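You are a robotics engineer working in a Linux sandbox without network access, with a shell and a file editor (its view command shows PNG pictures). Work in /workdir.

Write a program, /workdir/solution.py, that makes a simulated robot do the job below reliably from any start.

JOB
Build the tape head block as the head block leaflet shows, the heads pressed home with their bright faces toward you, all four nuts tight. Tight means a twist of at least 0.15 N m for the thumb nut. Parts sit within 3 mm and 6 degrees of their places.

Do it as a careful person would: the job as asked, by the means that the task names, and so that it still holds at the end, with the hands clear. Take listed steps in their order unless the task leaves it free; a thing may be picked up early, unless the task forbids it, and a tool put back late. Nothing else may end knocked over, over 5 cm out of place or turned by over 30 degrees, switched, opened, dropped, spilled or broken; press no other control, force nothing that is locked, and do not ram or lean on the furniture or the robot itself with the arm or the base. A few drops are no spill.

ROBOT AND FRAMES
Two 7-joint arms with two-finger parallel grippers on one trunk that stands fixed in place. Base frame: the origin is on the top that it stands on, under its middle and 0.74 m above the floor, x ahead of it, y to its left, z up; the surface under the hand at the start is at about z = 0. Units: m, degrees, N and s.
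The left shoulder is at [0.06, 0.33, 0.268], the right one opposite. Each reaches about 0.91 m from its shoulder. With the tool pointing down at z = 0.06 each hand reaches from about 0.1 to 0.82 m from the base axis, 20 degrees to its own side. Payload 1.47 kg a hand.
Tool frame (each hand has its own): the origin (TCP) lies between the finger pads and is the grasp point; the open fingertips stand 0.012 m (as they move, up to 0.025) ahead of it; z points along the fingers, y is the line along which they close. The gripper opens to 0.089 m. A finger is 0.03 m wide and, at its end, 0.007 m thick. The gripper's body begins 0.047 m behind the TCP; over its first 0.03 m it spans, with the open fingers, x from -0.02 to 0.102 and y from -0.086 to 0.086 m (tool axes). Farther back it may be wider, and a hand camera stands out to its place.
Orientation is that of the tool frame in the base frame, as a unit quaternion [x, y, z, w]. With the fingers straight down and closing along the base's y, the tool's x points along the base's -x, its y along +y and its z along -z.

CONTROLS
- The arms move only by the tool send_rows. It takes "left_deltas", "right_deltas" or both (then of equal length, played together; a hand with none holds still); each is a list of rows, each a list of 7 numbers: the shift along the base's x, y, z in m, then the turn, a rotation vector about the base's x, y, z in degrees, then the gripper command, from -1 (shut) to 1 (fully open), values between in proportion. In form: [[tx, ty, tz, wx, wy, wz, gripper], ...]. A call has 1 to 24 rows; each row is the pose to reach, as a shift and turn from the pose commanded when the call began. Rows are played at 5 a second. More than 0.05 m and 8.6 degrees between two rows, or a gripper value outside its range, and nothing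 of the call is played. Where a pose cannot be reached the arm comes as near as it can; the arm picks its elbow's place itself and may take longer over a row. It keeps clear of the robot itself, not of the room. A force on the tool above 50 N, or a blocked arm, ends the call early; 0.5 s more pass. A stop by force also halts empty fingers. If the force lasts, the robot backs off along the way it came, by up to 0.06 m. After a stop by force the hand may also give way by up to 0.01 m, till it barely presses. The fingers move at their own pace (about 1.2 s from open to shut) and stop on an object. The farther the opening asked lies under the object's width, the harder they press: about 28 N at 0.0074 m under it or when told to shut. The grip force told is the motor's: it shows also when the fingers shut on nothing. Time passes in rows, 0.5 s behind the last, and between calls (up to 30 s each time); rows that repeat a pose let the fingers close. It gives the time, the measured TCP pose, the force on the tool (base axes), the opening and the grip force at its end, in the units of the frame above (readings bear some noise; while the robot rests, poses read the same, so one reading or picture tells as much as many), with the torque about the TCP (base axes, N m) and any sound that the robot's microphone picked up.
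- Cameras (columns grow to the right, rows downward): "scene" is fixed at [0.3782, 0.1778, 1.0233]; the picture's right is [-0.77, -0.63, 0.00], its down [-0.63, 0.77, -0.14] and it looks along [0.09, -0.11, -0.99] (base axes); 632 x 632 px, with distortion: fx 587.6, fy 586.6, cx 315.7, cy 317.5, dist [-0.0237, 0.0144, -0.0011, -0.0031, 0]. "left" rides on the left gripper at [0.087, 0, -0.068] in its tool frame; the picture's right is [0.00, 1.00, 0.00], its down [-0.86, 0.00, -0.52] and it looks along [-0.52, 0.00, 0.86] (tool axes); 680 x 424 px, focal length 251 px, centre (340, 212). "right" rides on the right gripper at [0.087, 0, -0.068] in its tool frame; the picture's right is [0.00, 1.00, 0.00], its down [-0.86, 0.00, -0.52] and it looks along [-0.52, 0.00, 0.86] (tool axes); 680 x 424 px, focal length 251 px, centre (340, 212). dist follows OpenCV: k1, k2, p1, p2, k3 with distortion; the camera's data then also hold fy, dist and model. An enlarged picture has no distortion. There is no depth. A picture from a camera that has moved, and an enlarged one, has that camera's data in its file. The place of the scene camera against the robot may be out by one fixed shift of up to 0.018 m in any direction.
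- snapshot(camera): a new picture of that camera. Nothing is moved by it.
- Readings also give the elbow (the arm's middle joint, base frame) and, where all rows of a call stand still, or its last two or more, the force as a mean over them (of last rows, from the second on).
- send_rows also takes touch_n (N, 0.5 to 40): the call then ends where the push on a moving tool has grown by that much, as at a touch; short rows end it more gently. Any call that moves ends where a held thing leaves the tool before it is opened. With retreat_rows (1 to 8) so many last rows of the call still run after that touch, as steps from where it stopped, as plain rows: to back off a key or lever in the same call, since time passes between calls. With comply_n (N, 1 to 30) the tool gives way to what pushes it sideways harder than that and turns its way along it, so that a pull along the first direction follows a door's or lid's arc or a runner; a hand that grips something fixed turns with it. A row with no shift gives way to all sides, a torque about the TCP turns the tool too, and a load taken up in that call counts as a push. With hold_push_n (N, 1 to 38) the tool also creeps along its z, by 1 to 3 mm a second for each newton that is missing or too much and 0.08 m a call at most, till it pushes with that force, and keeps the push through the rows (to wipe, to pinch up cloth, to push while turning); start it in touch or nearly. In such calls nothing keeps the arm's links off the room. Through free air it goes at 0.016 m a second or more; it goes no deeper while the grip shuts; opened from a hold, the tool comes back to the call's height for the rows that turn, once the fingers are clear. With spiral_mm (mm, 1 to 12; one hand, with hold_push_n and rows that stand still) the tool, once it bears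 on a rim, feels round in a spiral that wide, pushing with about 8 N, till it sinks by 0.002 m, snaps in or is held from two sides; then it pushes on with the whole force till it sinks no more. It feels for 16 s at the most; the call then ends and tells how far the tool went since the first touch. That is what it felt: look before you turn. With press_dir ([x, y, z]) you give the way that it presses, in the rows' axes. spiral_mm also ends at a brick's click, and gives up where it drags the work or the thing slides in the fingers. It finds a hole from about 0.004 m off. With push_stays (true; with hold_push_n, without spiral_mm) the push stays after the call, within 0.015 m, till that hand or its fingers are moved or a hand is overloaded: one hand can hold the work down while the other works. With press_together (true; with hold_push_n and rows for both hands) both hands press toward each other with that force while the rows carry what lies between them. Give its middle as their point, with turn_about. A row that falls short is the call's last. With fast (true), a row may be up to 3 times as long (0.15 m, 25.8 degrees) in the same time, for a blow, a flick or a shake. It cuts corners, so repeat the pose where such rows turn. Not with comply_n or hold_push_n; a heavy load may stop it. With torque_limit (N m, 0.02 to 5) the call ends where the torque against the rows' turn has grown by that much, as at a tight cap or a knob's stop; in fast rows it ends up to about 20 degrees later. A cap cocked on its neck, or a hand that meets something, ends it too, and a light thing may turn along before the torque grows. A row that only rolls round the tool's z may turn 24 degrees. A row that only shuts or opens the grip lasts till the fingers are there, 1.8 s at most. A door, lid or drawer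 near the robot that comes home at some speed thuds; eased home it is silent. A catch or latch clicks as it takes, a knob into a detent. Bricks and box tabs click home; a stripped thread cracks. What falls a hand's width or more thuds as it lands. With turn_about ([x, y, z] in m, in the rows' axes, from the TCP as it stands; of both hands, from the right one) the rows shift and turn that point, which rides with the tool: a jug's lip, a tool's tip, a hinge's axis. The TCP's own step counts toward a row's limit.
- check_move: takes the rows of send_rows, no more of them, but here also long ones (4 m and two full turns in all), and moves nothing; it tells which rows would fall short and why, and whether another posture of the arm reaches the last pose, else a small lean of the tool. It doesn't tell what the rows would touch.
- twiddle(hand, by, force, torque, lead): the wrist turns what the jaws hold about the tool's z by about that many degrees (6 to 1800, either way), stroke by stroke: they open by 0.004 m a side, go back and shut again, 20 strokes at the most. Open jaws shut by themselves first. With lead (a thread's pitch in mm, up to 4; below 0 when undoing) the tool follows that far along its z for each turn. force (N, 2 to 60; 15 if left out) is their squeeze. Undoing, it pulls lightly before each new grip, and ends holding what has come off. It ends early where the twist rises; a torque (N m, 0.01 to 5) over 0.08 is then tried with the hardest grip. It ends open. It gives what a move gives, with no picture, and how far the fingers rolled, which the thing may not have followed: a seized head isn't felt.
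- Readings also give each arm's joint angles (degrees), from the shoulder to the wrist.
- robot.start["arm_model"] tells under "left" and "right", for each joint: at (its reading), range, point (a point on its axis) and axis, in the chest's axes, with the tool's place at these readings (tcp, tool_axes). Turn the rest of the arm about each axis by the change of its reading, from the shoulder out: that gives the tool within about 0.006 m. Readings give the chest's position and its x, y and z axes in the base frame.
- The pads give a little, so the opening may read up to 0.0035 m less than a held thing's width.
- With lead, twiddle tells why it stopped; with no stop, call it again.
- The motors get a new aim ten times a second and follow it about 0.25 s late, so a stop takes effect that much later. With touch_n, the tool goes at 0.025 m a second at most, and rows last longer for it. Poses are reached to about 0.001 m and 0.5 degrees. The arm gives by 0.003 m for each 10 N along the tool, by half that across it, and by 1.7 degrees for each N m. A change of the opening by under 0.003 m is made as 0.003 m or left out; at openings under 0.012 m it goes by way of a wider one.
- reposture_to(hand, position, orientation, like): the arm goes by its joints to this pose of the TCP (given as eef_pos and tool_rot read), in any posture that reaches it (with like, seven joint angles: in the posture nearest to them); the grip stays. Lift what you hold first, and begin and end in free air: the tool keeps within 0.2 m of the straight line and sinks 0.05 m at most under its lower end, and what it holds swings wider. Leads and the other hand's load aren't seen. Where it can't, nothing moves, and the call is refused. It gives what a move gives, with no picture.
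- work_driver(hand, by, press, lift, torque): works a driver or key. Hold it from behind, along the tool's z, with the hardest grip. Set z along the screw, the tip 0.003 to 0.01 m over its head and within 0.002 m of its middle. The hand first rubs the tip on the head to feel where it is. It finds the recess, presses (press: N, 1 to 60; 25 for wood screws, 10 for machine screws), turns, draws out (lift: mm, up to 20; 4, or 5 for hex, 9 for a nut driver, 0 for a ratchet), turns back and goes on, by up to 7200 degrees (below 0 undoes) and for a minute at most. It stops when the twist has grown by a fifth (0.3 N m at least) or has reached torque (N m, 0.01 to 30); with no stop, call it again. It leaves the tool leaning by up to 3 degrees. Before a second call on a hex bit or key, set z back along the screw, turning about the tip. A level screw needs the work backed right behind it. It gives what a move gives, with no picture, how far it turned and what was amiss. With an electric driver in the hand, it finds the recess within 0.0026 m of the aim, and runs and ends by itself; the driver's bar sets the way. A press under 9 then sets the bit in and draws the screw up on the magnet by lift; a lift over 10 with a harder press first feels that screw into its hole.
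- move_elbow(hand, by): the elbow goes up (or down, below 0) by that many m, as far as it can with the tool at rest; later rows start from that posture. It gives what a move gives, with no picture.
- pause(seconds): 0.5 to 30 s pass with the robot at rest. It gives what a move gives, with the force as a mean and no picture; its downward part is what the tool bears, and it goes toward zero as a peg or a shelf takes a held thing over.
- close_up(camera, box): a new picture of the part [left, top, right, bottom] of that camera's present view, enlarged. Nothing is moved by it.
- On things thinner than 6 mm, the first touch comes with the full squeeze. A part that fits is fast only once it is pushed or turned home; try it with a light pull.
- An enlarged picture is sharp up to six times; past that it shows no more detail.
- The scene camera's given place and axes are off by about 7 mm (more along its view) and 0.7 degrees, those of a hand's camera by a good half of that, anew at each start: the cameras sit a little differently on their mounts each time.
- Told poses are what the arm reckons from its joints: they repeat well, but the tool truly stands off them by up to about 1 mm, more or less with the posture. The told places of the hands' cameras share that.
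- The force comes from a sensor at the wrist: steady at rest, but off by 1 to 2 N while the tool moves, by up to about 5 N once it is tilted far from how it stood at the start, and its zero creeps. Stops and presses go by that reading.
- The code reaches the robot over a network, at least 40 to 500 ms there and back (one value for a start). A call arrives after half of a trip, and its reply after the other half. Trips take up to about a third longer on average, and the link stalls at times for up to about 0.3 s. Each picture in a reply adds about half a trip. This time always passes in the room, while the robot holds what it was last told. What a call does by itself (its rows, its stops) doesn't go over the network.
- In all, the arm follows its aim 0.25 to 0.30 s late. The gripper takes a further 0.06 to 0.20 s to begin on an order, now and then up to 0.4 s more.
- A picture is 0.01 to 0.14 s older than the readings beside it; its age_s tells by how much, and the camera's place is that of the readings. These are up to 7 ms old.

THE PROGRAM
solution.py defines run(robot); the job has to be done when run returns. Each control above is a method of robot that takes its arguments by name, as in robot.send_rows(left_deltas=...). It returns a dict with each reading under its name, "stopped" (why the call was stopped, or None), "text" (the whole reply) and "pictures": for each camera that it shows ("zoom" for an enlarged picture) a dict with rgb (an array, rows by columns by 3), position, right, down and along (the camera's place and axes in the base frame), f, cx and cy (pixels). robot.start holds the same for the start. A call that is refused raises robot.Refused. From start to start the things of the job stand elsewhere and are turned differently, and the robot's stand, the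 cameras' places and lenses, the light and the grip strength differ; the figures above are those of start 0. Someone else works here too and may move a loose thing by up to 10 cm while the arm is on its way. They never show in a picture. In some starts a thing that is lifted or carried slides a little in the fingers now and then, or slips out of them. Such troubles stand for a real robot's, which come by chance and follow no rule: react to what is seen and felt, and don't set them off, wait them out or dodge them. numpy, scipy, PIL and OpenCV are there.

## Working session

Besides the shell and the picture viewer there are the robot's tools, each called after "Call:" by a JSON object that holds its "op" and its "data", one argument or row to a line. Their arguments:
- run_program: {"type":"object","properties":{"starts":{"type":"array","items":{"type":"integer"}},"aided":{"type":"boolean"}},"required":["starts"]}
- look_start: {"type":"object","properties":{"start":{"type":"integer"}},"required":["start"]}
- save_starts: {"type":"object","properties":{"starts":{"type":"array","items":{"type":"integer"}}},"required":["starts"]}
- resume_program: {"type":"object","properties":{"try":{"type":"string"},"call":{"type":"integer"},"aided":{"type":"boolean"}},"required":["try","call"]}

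Start 0 reads:
clock: 0.0
left_eef_pos: [0.3702, 0.1277, 0.358]
left_tool_rot: [0.001, 1.0, 0.0, 0.0]
left_ft_force: [0.0, 0.0, 0.0]
left_torque: [0.0, 0.0, 0.0]
left_width: 0.0887
left_grasp_force: 0.0
left_joint angles: [60.9, -22.6, -21.9, 116.0, -8.3, 85.2, -138.8]
left_elbow: [0.044, 0.3991, 0.557]
right_eef_pos: [0.4068, -0.2204, 0.2711]
right_tool_rot: [-0.001, 1.0, 0.0, 0.001]
right_ft_force: [0.0, 0.0, 0.0]
right_torque: [0.0, 0.0, 0.0]
right_width: 0.0887
right_grasp_force: 0.0
right_joint angles: [77.7, -36.1, -48.1, 130.1, -26.8, 77.3, -138.0]
right_elbow: [0.0669, -0.48, 0.5251]
chest position: [0.0, -0.0002, 0.2678]
chest axes: [[1.0, -0.0004, 0.0], [0.0004, 1.0, 0.0], [0.0, 0.0, 1.0]]
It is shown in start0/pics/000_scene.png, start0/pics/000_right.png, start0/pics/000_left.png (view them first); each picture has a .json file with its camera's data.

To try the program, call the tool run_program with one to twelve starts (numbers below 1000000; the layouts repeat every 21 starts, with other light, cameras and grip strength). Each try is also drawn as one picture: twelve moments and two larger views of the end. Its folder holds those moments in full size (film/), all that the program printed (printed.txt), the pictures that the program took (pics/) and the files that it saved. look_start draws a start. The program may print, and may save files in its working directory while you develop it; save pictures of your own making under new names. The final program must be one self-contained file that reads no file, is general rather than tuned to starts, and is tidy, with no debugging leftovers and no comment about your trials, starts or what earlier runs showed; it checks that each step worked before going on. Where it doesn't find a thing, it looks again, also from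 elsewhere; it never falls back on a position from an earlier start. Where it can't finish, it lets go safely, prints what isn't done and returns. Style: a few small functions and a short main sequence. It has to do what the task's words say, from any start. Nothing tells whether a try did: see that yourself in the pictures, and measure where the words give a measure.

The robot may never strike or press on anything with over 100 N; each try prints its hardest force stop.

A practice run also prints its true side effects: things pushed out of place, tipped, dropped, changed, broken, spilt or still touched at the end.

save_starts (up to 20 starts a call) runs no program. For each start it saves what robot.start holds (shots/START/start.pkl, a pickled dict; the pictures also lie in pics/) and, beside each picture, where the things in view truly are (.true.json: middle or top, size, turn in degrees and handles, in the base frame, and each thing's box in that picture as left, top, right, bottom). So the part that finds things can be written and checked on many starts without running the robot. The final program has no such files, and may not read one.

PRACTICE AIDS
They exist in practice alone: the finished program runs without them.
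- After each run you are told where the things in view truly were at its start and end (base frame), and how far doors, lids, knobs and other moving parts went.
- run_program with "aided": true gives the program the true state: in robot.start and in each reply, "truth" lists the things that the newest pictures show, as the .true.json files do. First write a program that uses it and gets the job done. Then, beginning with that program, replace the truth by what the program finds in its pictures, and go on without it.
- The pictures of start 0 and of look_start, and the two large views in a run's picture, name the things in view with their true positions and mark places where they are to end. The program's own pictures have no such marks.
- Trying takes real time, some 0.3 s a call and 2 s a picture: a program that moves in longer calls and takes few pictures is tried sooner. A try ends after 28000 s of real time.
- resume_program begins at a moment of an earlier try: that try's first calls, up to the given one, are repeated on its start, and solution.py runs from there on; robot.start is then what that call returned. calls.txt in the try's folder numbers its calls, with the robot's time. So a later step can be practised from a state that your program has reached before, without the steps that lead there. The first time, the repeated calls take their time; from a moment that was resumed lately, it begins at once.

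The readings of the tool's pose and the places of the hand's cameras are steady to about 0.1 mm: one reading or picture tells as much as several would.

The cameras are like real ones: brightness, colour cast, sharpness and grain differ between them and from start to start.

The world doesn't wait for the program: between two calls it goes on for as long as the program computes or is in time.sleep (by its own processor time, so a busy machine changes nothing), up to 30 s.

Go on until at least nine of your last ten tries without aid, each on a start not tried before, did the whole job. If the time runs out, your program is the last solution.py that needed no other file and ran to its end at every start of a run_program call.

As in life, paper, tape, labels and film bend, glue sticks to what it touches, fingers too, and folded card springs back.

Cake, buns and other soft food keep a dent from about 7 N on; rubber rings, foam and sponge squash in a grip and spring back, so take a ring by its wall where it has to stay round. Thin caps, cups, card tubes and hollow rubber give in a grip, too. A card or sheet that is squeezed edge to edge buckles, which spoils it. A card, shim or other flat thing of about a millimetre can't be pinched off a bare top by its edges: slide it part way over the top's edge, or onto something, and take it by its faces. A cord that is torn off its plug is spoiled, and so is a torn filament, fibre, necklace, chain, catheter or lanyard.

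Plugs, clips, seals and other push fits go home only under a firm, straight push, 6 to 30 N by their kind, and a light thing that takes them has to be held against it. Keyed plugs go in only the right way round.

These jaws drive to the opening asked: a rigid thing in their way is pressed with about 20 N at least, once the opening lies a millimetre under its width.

```bash
cd /workdir; ls -laR . | head -50; for f in start0/pics/*.json; do echo $f; cat $f; echo; done; nproc; free -g; python3 -V
```

```text
.:
total 16
drwxr-xr-x  4 agent agent 4096 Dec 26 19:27 .
drwxr-xr-x 22 root  root  4096 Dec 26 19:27 ..
drwxr-xr-x  2 agent agent 4096 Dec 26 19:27 pics
drwxr-xr-x  3 agent agent 4096 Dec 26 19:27 start0

./pics:
total 8
drwxr-xr-x 2 agent agent 4096 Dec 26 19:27 .
drwxr-xr-x 4 agent agent 4096 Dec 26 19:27 ..

./start0:
total 12
drwxr-xr-x 3 agent agent 4096 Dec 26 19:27 .
drwxr-xr-x 4 agent agent 4096 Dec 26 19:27 ..
drwxr-xr-x 2 agent agent 4096 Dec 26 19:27 pics

./start0/pics:
total 1496
drwxr-xr-x 2 agent agent   4096 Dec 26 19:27 .
drwxr-xr-x 3 agent agent   4096 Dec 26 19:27 ..
-rw-r--r-- 1 agent agent    196 Jan  1  1970 000_left.json
-rw-r--r-- 1 agent agent 407415 Jan  1  1970 000_left.png
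-rw-r--r-- 1 agent agent    195 Jan  1  1970 000_right.json
-rw-r--r-- 1 agent agent 467012 Jan  1  1970 000_right.png
-rw-r--r-- 1 agent agent    278 Jan  1  1970 000_scene.json
-rw-r--r-- 1 agent agent 629296 Jan  1  1970 000_scene.png
start0/pics/000_left.json
{"position": [0.2823, 0.1275, 0.4253], "right": [0.0017, 1.0, 0.0005], "down": [0.8552, -0.0017, 0.5183], "along": [0.5183, -0.0003, -0.8552], "f": 251.4, "cx": 340.0, "cy": 212.0, "age_s": 0.019}
start0/pics/000_right.json
{"position": [0.3201, -0.2199, 0.3388], "right": [-0.0006, 1.0, 0.0009], "down": [0.8543, 0.0001, 0.5198], "along": [0.5198, 0.0011, -0.8543], "f": 251.4, "cx": 340.0, "cy": 212.0, "age_s": 0.03}
start0/pics/000_scene.json
{"position": [0.3782, 0.1778, 1.0233], "right": [-0.7733, -0.634, 0.0], "down": [-0.6281, 0.7661, -0.1361], "along": [0.0863, -0.1052, -0.9907], "f": 587.6, "cx": 315.7, "cy": 317.5, "fy": 586.6, "dist": [-0.0237, 0.0144, -0.0011, -0.0031, 0], "model": "radial", "age_s": 0.043}
2
               total        used        free      shared  buff/cache   available
Mem:               3           0           3           0           0           3
Swap:              0           0           0
Python 3.13.15
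```

View /workdir/start0/pics/000_scene.png

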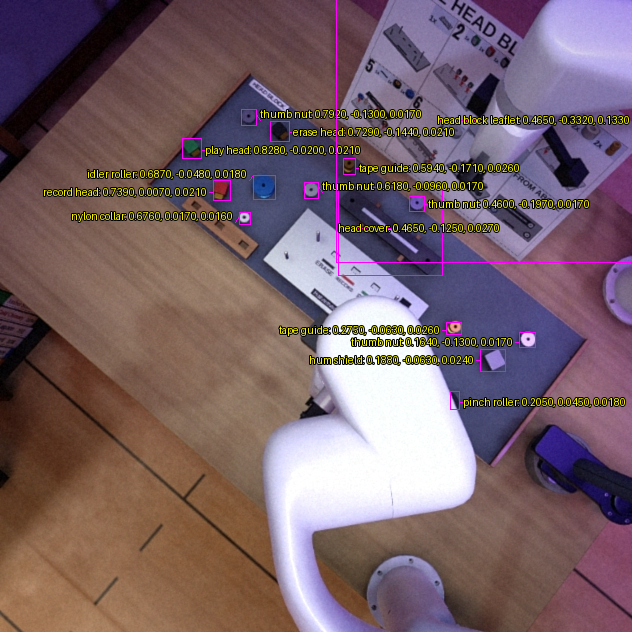

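View /workdir/start0/pics/000_right.png

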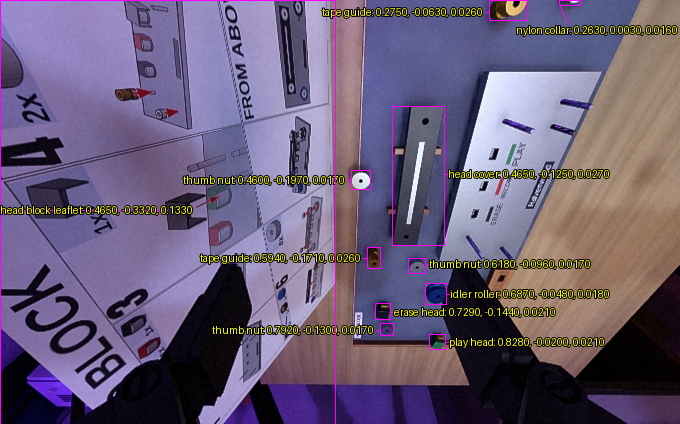

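View /workdir/start0/pics/000_left.png

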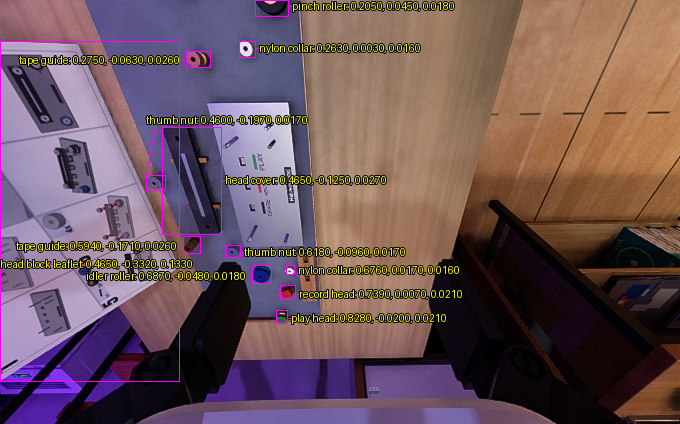

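Call:
{"op": "save_starts", "data": {
  "starts": [0,1,2,3,4,5,6,7,8,9,10,11,12,13,14,15,16,17,18,19]
}}

```text
shots/0: start.pkl, pics/000_scene.true.json, pics/000_right.true.json, pics/000_left.true.json
shots/1: start.pkl, pics/000_scene.true.json, pics/000_right.true.json, pics/000_left.true.json
shots/2: start.pkl, pics/000_scene.true.json, pics/000_right.true.json, pics/000_left.true.json
shots/3: start.pkl, pics/000_scene.true.json, pics/000_right.true.json, pics/000_left.true.json
shots/4: start.pkl, pics/000_scene.true.json, pics/000_right.true.json, pics/000_left.true.json
shots/5: start.pkl, pics/000_scene.true.json, pics/000_right.true.json, pics/000_left.true.json
shots/6: start.pkl, pics/000_scene.true.json, pics/000_right.true.json, pics/000_left.true.json
shots/7: start.pkl, pics/000_scene.true.json, pics/000_right.true.json, pics/000_left.true.json
shots/8: start.pkl, pics/000_scene.true.json, pics/000_right.true.json, pics/000_left.true.json
shots/9: start.pkl, pics/000_scene.true.json, pics/000_right.true.json, pics/000_left.true.json
shots/10: start.pkl, pics/000_scene.true.json, pics/000_right.true.json, pics/000_left.true.json
shots/11: start.pkl, pics/000_scene.true.json, pics/000_right.true.json, pics/000_left.true.json
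shots/12: start.pkl, pics/000_scene.true.json, pics/000_right.true.json, pics/000_left.true.json
shots/13: start.pkl, pics/000_scene.true.json, pics/000_right.true.json, pics/000_left.true.json
shots/14: start.pkl, pics/000_scene.true.json, pics/000_right.true.json, pics/000_left.true.json
shots/15: start.pkl, pics/000_scene.true.json, pics/000_right.true.json, pics/000_left.true.json
shots/16: start.pkl, pics/000_scene.true.json, pics/000_right.true.json, pics/000_left.true.json
shots/17: start.pkl, pics/000_scene.true.json, pics/000_right.true.json, pics/000_left.true.json
shots/18: start.pkl, pics/000_scene.true.json, pics/000_right.true.json, pics/000_left.true.json
shots/19: start.pkl, pics/000_scene.true.json, pics/000_right.true.json, pics/000_left.true.json
```

```bash
cd /workdir; ls -R shots | head -40; cat shots/0/pics/*scene*.true.json
```

```text
shots:
0
1
10
11
12
13
14
15
16
17
18
19
2
3
4
5
6
7
8
9

shots/0:
pics
start.pkl

shots/0/pics:
000_left.json
000_left.png
000_left.true.json
000_right.json
000_right.png
000_right.true.json
000_scene.json
000_scene.png
000_scene.true.json

shots/1:
pics
start.pkl
{"time_s": 0.0, "things": [{"name": "hum shield", "centre": [0.188, -0.063, 0.024], "size": [0.028, 0.026, 0.027], "yaw": 155.0, "tilt": 0, "foot_top_z": [0.01, 0.037], "box": [480, 349, 505, 371]}, {"name": "tape guide", "centre": [0.594, -0.171, 0.026], "size": [0.018, 0.018, 0.031], "yaw": 30.0, "tilt": 0, "foot_top_z": [0.01, 0.041], "box": [343, 158, 355, 174]}, {"name": "nylon collar", "centre": [0.676, 0.017, 0.016], "size": [0.018, 0.018, 0.012], "yaw": 9.0, "tilt": 0, "foot_top_z": [0.01, 0.022], "box": [239, 212, 250, 224]}, {"name": "tape guide", "centre": [0.275, -0.063, 0.026], "size": [0.018, 0.018, 0.031], "yaw": -1.0, "tilt": 0, "foot_top_z":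 [0.01, 0.041], "box": [446, 322, 461, 334]}, {"name": "nylon collar", "centre": [0.263, 0.003, 0.016], "size": [0.018, 0.018, 0.012], "yaw": -165.0, "tilt": 0, "foot_top_z": [0.01, 0.022]}, {"name": "idler roller", "centre": [0.687, -0.048, 0.018], "size": [0.038, 0.038, 0.016], "yaw": -119.0, "tilt": 0, "foot_top_z": [0.01, 0.026], "box": [253, 175, 275, 199]}, {"name": "pinch roller", "centre": [0.205, 0.045, 0.018], "size": [0.042, 0.042, 0.016], "yaw": 180.0, "tilt": 0, "foot_top_z": [0.01, 0.026], "box": [450, 391, 459, 409]}, {"name": "head cover", "centre": [0.465, -0.125, 0.027], "size": [0.2, 0.038, 0.009], "yaw": 180.0, "tilt": 0, "foot_top_z": [0.022, 0.031], "box": [338, 187, 442, 275]}, {"name": "erase head", "centre": [0.729, -0.144, 0.021], "size": [0.022, 0.021, 0.03], "yaw": 81.0, "tilt": 90, "foot_top_z": [0.01, 0.031], "box": [270, 121, 289, 141]}, {"name": "record head", "centre": [0.739, 0.007, 0.021], "size": [0.022, 0.021, 0.03], "yaw": 24.0, "tilt": 90, "foot_top_z": [0.01, 0.031], "box": [213, 180, 230, 200]}, {"name": "play head", "centre": [0.828, -0.02, 0.021], "size": [0.022, 0.021, 0.03], "yaw": 78.0, "tilt": 90, "foot_top_z": [0.01, 0.031], "box": [182, 138, 201, 158]}, {"name": "thumb nut", "centre": [0.792, -0.13, 0.017], "size": [0.025, 0.025, 0.014], "yaw": 172.0, "tilt": 0, "foot_top_z": [0.01, 0.024], "box": [241, 109, 256, 125]}, {"name": "thumb nut", "centre": [0.164, -0.13, 0.017], "size": [0.025, 0.025, 0.014], "yaw": 85.0, "tilt": 0, "foot_top_z": [0.01, 0.024], "box": [519, 332, 535, 347]}, {"name": "thumb nut", "centre": [0.618, -0.096, 0.017], "size": [0.025, 0.025, 0.014], "yaw": 129.0, "tilt": 0, "foot_top_z": [0.01, 0.024], "box": [304, 182, 318, 198]}, {"name": "thumb nut", "centre": [0.46, -0.197, 0.017], "size": [0.025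, 0.025, 0.014], "yaw": -76.0, "tilt": 0, "foot_top_z": [0.01, 0.024], "box": [409, 196, 424, 211]}, {"name": "head block leaflet", "centre": [0.465, -0.332, 0.133], "size": [0.42, 0.193, 0.265], "yaw": 180.0, "tilt": 0, "foot_top_z": [0.0, 0.265], "box": [336, -3, 635, 262]}]}
```

```bash
cd /workdir; cat > dump.py <<'E'
import json,glob,sys
for s in range(20):
    T={}
    for f in sorted(glob.glob(f'shots/{s}/pics/*.true.json')):
        d=json.load(open(f))
        for t in d['things']:
            T[(t['name'],tuple(t['centre']))]=t
    if s in (0,1,2,3,4):
        print('START',s)
        for k in sorted(T):
            t=T[k]; print('  ',t['name'],t['centre'],t['size'],t['yaw'],t['tilt'],t['foot_top_z'],{a:b for a,b in t.items() if a not in('name','centre','size','yaw','tilt','foot_top_z','box')})
E
python3 dump.py; python3 - <<'E'
import pickle
d=pickle.load(open('/workdir/shots/0/start.pkl','rb'))
for k,v in d.items():
    if k=='pictures':
        for c,p in v.items(): print(c,{a:(b if a!='rgb' else b.shape) for a,b in p.items()})
    else: print(k,v)
E
```

```text
START 0
   erase head [0.729, -0.144, 0.021] [0.022, 0.021, 0.03] 81.0 90 [0.01, 0.031] {}
   head block leaflet [0.465, -0.332, 0.133] [0.42, 0.193, 0.265] 180.0 0 [0.0, 0.265] {}
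   head cover [0.465, -0.125, 0.027] [0.2, 0.038, 0.009] 180.0 0 [0.022, 0.031] {}
   hum shield [0.188, -0.063, 0.024] [0.028, 0.026, 0.027] 155.0 0 [0.01, 0.037] {}
   idler roller [0.687, -0.048, 0.018] [0.038, 0.038, 0.016] -119.0 0 [0.01, 0.026] {}
   nylon collar [0.263, 0.003, 0.016] [0.018, 0.018, 0.012] -165.0 0 [0.01, 0.022] {}
   nylon collar [0.676, 0.017, 0.016] [0.018, 0.018, 0.012] 9.0 0 [0.01, 0.022] {}
   pinch roller [0.205, 0.045, 0.018] [0.042, 0.042, 0.016] 180.0 0 [0.01, 0.026] {}
   play head [0.828, -0.02, 0.021] [0.022, 0.021, 0.03] 78.0 90 [0.01, 0.031] {}
   record head [0.739, 0.007, 0.021] [0.022, 0.021, 0.03] 24.0 90 [0.01, 0.031] {}
   tape guide [0.275, -0.063, 0.026] [0.018, 0.018, 0.031] -1.0 0 [0.01, 0.041] {}
   tape guide [0.594, -0.171, 0.026] [0.018, 0.018, 0.031] 30.0 0 [0.01, 0.041] {}
   thumb nut [0.164, -0.13, 0.017] [0.025, 0.025, 0.014] 85.0 0 [0.01, 0.024] {}
   thumb nut [0.46, -0.197, 0.017] [0.025, 0.025, 0.014] -76.0 0 [0.01, 0.024] {}
   thumb nut [0.618, -0.096, 0.017] [0.025, 0.025, 0.014] 129.0 0 [0.01, 0.024] {}
   thumb nut [0.792, -0.13, 0.017] [0.025, 0.025, 0.014] 172.0 0 [0.01, 0.024] {}
START 1
   erase head [0.696, 0.028, 0.023] [0.022, 0.021, 0.03] 0.0 100 [0.01, 0.036] {}
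   head block leaflet [0.53, -0.338, 0.133] [0.42, 0.193, 0.265] -180.0 0 [0.0, 0.265] {}
   head cover [0.465, -0.125, 0.027] [0.2, 0.038, 0.009] 180.0 0 [0.022, 0.031] {}
   hum shield [0.103, 0.01, 0.024] [0.028, 0.026, 0.027] 62.0 0 [0.01, 0.037] {}
   idler roller [0.761, -0.148, 0.018] [0.038, 0.038, 0.016] 151.0 0 [0.01, 0.026] {}
   nylon collar [0.247, -0.042, 0.016] [0.018, 0.018, 0.012] -130.0 0 [0.01, 0.022] {}
   nylon collar [0.534, 0.089, 0.01] [0.018, 0.018, 0.012] -170.0 41 [-0.001, 0.022] {}
   pinch roller [0.205, 0.045, 0.018] [0.042, 0.042, 0.016] 180.0 0 [0.01, 0.026] {}
   play head [0.796, 0.013, 0.021] [0.022, 0.021, 0.03] -74.0 90 [0.01, 0.031] {}
   record head [0.799, 0.072, 0.021] [0.022, 0.021, 0.03] -96.0 90 [0.01, 0.031] {}
   tape guide [0.276, -0.107, 0.026] [0.018, 0.018, 0.031] -88.0 0 [0.01, 0.041] {}
   tape guide [0.538, -0.221, 0.009] [0.018, 0.018, 0.031] 0.0 90 [-0.002, 0.02] {}
   thumb nut [0.203, -0.13, 0.017] [0.025, 0.025, 0.014] 16.0 0 [0.01, 0.024] {}
   thumb nut [0.317, -0.129, 0.017] [0.025, 0.025, 0.014] -133.0 0 [0.01, 0.024] {}
   thumb nut [0.636, -0.125, 0.017] [0.025, 0.025, 0.014] -156.0 0 [0.01, 0.024] {}
   thumb nut [0.687, -0.124, 0.017] [0.025, 0.025, 0.014] -160.0 0 [0.01, 0.024] {}
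START 2
   erase head [0.807, 0.091, 0.013] [0.022, 0.021, 0.03] -2.0 36 [-0.005, 0.031] {}
   head block leaflet [0.457, -0.33, 0.133] [0.42, 0.193, 0.265] -178.0 0 [0.0, 0.265] {}
   head cover [0.465, -0.125, 0.027] [0.2, 0.038, 0.009] 180.0 0 [0.022, 0.031] {}
   hum shield [0.152, -0.01, 0.024] [0.028, 0.026, 0.027] 4.0 0 [0.01, 0.037] {}
   idler roller [0.735, -0.116, 0.018] [0.038, 0.038, 0.016] -162.0 0 [0.01, 0.026] {}
   nylon collar [0.234, -0.042, 0.016] [0.018, 0.018, 0.012] -38.0 0 [0.01, 0.022] {}
   nylon collar [0.791, -0.127, 0.016] [0.018, 0.018, 0.012] -38.0 0 [0.01, 0.022] {}
   pinch roller [0.205, 0.045, 0.018] [0.042, 0.042, 0.016] 180.0 0 [0.01, 0.026] {}
   play head [0.822, -0.024, 0.02] [0.022, 0.021, 0.03] 154.0 90 [0.009, 0.032] {}
   record head [0.655, 0.003, 0.02] [0.022, 0.021, 0.03] -166.0 90 [0.009, 0.032] {}
   tape guide [0.335, -0.102, 0.026] [0.018, 0.018, 0.031] 53.0 0 [0.01, 0.041] {}
   tape guide [0.619, -0.17, 0.026] [0.018, 0.018, 0.031] -133.0 0 [0.01, 0.041] {}
   thumb nut [0.119, 0.089, 0.011] [0.025, 0.025, 0.014] -165.0 47 [-0.005, 0.027] {}
   thumb nut [0.294, -0.02, 0.017] [0.025, 0.025, 0.014] -93.0 0 [0.01, 0.024] {}
   thumb nut [0.522, -0.185, 0.017] [0.025, 0.025, 0.014] 21.0 0 [0.01, 0.024] {}
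   thumb nut [0.736, -0.168, 0.017] [0.025, 0.025, 0.014] -169.0 0 [0.01, 0.024] {}
START 3
   erase head [0.645, 0.056, 0.029] [0.022, 0.021, 0.03] 180.0 0 [0.014, 0.044] {}
   head block leaflet [0.481, -0.338, 0.133] [0.42, 0.193, 0.265] 179.0 0 [0.0, 0.265] {}
   head cover [0.465, -0.125, 0.027] [0.2, 0.038, 0.009] 180.0 0 [0.022, 0.031] {}
   hum shield [0.115, -0.066, 0.024] [0.028, 0.026, 0.027] -145.0 0 [0.01, 0.037] {}
   idler roller [0.748, -0.151, 0.018] [0.038, 0.038, 0.016] -124.0 0 [0.01, 0.026] {}
   nylon collar [0.263, -0.041, 0.016] [0.018, 0.018, 0.012] 19.0 0 [0.01, 0.022] {}
   nylon collar [0.802, 0.022, 0.016] [0.018, 0.018, 0.012] -97.0 0 [0.01, 0.022] {}
   pinch roller [0.205, 0.045, 0.018] [0.042, 0.042, 0.016] 180.0 0 [0.01, 0.026] {}
   play head [0.771, -0.044, 0.021] [0.022, 0.021, 0.03] 5.0 90 [0.01, 0.031] {}
   record head [0.817, -0.036, 0.021] [0.022, 0.021, 0.03] 87.0 90 [0.01, 0.031] {}
   tape guide [0.479, -0.179, 0.026] [0.018, 0.018, 0.031] 83.0 0 [0.01, 0.041] {}
   tape guide [0.57, -0.192, 0.026] [0.018, 0.018, 0.031] -175.0 0 [0.01, 0.041] {}
   thumb nut [0.197, -0.088, 0.017] [0.025, 0.025, 0.014] 70.0 0 [0.01, 0.024] {}
   thumb nut [0.337, -0.182, 0.017] [0.025, 0.025, 0.014] -134.0 0 [0.01, 0.024] {}
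   thumb nut [0.665, -0.174, 0.017] [0.025, 0.025, 0.014] -9.0 0 [0.01, 0.024] {}
   thumb nut [0.69, -0.012, 0.017] [0.025, 0.025, 0.014] 59.0 0 [0.01, 0.024] {}
START 4
   erase head [0.806, -0.016, 0.021] [0.022, 0.021, 0.03] -49.0 90 [0.01, 0.031] {}
   head block leaflet [0.436, -0.345, 0.133] [0.42, 0.193, 0.265] 180.0 0 [0.0, 0.265] {}
   head cover [0.465, -0.125, 0.027] [0.2, 0.038, 0.009] 180.0 0 [0.022, 0.031] {}
   hum shield [0.419, 0.108, 0.013] [0.028, 0.026, 0.027] -7.0 90 [0.0, 0.026] {}
   idler roller [0.782, -0.075, 0.018] [0.038, 0.038, 0.016] -71.0 0 [0.01, 0.026] {}
   nylon collar [0.258, -0.048, 0.016] [0.018, 0.018, 0.012] 91.0 0 [0.01, 0.022] {}
   nylon collar [0.606, 0.078, 0.016] [0.018, 0.018, 0.012] -170.0 0 [0.01, 0.022] {}
   pinch roller [0.205, 0.045, 0.018] [0.042, 0.042, 0.016] 180.0 0 [0.01, 0.026] {}
   play head [0.706, -0.043, 0.021] [0.022, 0.021, 0.03] -3.0 90 [0.01, 0.031] {}
   record head [0.713, -0.008, 0.021] [0.022, 0.021, 0.03] -89.0 90 [0.01, 0.031] {}
   tape guide [0.248, -0.09, 0.026] [0.018, 0.018, 0.031] -154.0 0 [0.01, 0.041] {}
   tape guide [0.645, -0.01, 0.026] [0.018, 0.018, 0.031] 180.0 0 [0.01, 0.041] {}
   thumb nut [0.15, -0.009, 0.017] [0.025, 0.025, 0.014] 147.0 0 [0.01, 0.024] {}
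   thumb nut [0.51, -0.177, 0.017] [0.025, 0.025, 0.014] -145.0 0 [0.01, 0.024] {}
   thumb nut [0.628, -0.135, 0.017] [0.025, 0.025, 0.014] 171.0 0 [0.01, 0.024] {}
   thumb nut [0.695, -0.153, 0.017] [0.025, 0.025, 0.014] 105.0 0 [0.01, 0.024] {}
stopped None
text clock: 0.0
left_eef_pos: [0.3702, 0.1277, 0.358]
left_tool_rot: [0.001, 1.0, 0.0, 0.0]
left_ft_force: [0.0, 0.0, 0.0]
left_torque: [0.0, 0.0, 0.0]
left_width: 0.0887
left_grasp_force: 0.0
left_joint angles: [60.9, -22.6, -21.9, 116.0, -8.3, 85.2, -138.8]
left_elbow: [0.044, 0.3991, 0.557]
right_eef_pos: [0.4068, -0.2204, 0.2711]
right_tool_rot: [-0.001, 1.0, 0.0, 0.001]
right_ft_force: [0.0, 0.0, 0.0]
right_torque: [0.0, 0.0, 0.0]
right_width: 0.0887
right_grasp_force: 0.0
right_joint angles: [77.7, -36.1, -48.1, 130.1, -26.8, 77.3, -138.0]
right_elbow: [0.0669, -0.48, 0.5251]
chest position: [0.0, -0.0002, 0.2678]
chest axes: [[1.0, -0.0004, 0.0], [0.0004, 1.0, 0.0], [0.0, 0.0, 1.0]]
clock 0.0
left_eef_pos [0.3702, 0.1277, 0.358]
left_tool_rot [0.001, 1.0, 0.0, 0.0]
left_ft_force [0.0, 0.0, 0.0]
left_torque [0.0, 0.0, 0.0]
left_width 0.0887
left_grasp_force 0.0
left_joint angles [60.9, -22.6, -21.9, 116.0, -8.3, 85.2, -138.8]
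left_elbow [0.044, 0.3991, 0.557]
right_eef_pos [0.4068, -0.2204, 0.2711]
right_tool_rot [-0.001, 1.0, 0.0, 0.001]
right_ft_force [0.0, 0.0, 0.0]
right_torque [0.0, 0.0, 0.0]
right_width 0.0887
right_grasp_force 0.0
right_joint angles [77.7, -36.1, -48.1, 130.1, -26.8, 77.3, -138.0]
right_elbow [0.0669, -0.48, 0.5251]
chest position [0.0, -0.0002, 0.2678]
chest axes [[1.0, -0.0004, 0.0], [0.0004, 1.0, 0.0], [0.0, 0.0, 1.0]]
scene {'position': array([0.3782, 0.1778, 1.0233]), 'right': array([-0.7733, -0.634 ,  0.    ]), 'down': array([-0.6281,  0.7661, -0.1361]), 'along': array([ 0.0863, -0.1052, -0.9907]), 'f': 587.6, 'cx': 315.7, 'cy': 317.5, 'fy': 586.6, 'dist': array([-0.0237,  0.0144, -0.0011, -0.0031,  0.    ]), 'model': 'radial', 'age_s': 0.043, 'rgb': (632, 632, 3)}
right {'position': array([ 0.3201, -0.2199,  0.3388]), 'right': array([-6.e-04,  1.e+00,  9.e-04]), 'down': array([8.543e-01, 1.000e-04, 5.198e-01]), 'along': array([ 0.5198,  0.0011, -0.8543]), 'f': 251.4, 'cx': 340.0, 'cy': 212.0, 'age_s': 0.03, 'rgb': (424, 680, 3)}
left {'position': array([0.2823, 0.1275, 0.4253]), 'right': array([1.7e-03, 1.0e+00, 5.0e-04]), 'down': array([ 0.8552, -0.0017,  0.5183]), 'along': array([ 5.183e-01, -3.000e-04, -8.552e-01]), 'f': 251.4, 'cx': 340.0, 'cy': 212.0, 'age_s': 0.019, 'rgb': (424, 680, 3)}
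arm_model {'left': {'at': [60.91, -22.62, -21.89, 116.03, -8.28, 85.17, -138.79], 'range': [[-175.0, 175.0], [-116.0, 118.0], [-175.0, 175.0], [-3.0, 181.0], [-175.0, 175.0], [-95.0, 178.0], [-175.0, 175.0]], 'point': [[0.06, 0.33, 0.0], [0.06, 0.33, 0.0], [0.0052, 0.4285, 0.2705], [0.0442, 0.3987, 0.2892], [0.3129, 0.1778, 0.3368], [0.3129, 0.1778, 0.3368], [0.3701, 0.1276, 0.2397]], 'axis': [[0.0, 0.0, -1.0], [0.8739, 0.4862, 0.0], [0.187, -0.3361, -0.9231], [0.6435, 0.7519, -0.1434], [-0.749, 0.6571, 0.0843], [0.6595, 0.7517, 0.0], [0.0002, -0.0001, 1.0]], 'slides': [False, False, False, False, False, False, False], 'tcp': [0.37, 0.1277, 0.09], 'tool_axes': [[-1.0, 0.0009, 0.0002], [0.0009, 1.0, 0.0001], [-0.0002, 0.0001, -1.0]]}, 'right': {'at': [77.74, -36.15, -48.07, 130.13, -26.78, 77.26, -137.99], 'range': [[-175.0, 175.0], [-116.0, 118.0], [-175.0, 175.0], [-3.0, 181.0], [-175.0, 175.0], [-95.0, 178.0], [-175.0, 175.0]], 'point': [[0.06, -0.33, 0.0], [0.06, -0.33, 0.0], [0.0233, -0.4989, 0.2366], [0.0675, -0.4795, 0.2573], [0.3501, -0.2712, 0.2498], [0.3501, -0.2712, 0.2498], [0.4067, -0.2203, 0.1529]], 'axis': [[0.0, 0.0, 1.0], [-0.9772, 0.2123, 0.0], [-0.1252, -0.5764, 0.8075], [-0.5254, 0.7289, 0.4388], [0.7241, 0.6539, -0.2191], [-0.6704, 0.742, -0.0009], [0.0017, 0.0003, -1.0]], 'slides': [False, False, False, False, False, False, False], 'tcp': [0.4069, -0.2202, 0.0031], 'tool_axes': [[-1.0, -0.0015, -0.0017], [-0.0015, 1.0, 0.0003], [0.0017, 0.0003, -1.0]]}}
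```

Call:
{"op": "look_start", "data": {
  "start": 1
}}

```text
clock: 0.0
left_eef_pos: [0.3626, 0.147, 0.3432]
left_tool_rot: [0.001, 1.0, 0.002, -0.001]
left_ft_force: [0.0, 0.0, 0.0]
left_torque: [0.0, 0.0, 0.0]
left_width: 0.0888
left_grasp_force: 0.1
left_joint angles: [61.6, -26.8, -23.3, 121.1, -10.4, 84.0, -138.4]
left_elbow: [0.0359, 0.4181, 0.5509]
right_eef_pos: [0.3403, -0.1939, 0.3609]
right_tool_rot: [0.0, 1.0, 0.0, 0.0]
right_ft_force: [0.0, 0.0, 0.0]
right_torque: [0.0, 0.0, 0.0]
right_width: 0.0888
right_grasp_force: 0.0
right_joint angles: [62.7, -36.4, -24.8, 123.6, -14.4, 90.1, -137.8]
right_elbow: [0.0171, -0.46, 0.5319]
chest position: [0.0, 0.0001, 0.2682]
chest axes: [[1.0, -0.0004, 0.0], [0.0004, 1.0, 0.0], [0.0, 0.0, 1.0]]
pictures: runs/002_start1/pics/000_scene.png, runs/002_start1/pics/000_right.png, runs/002_start1/pics/000_left.png
```

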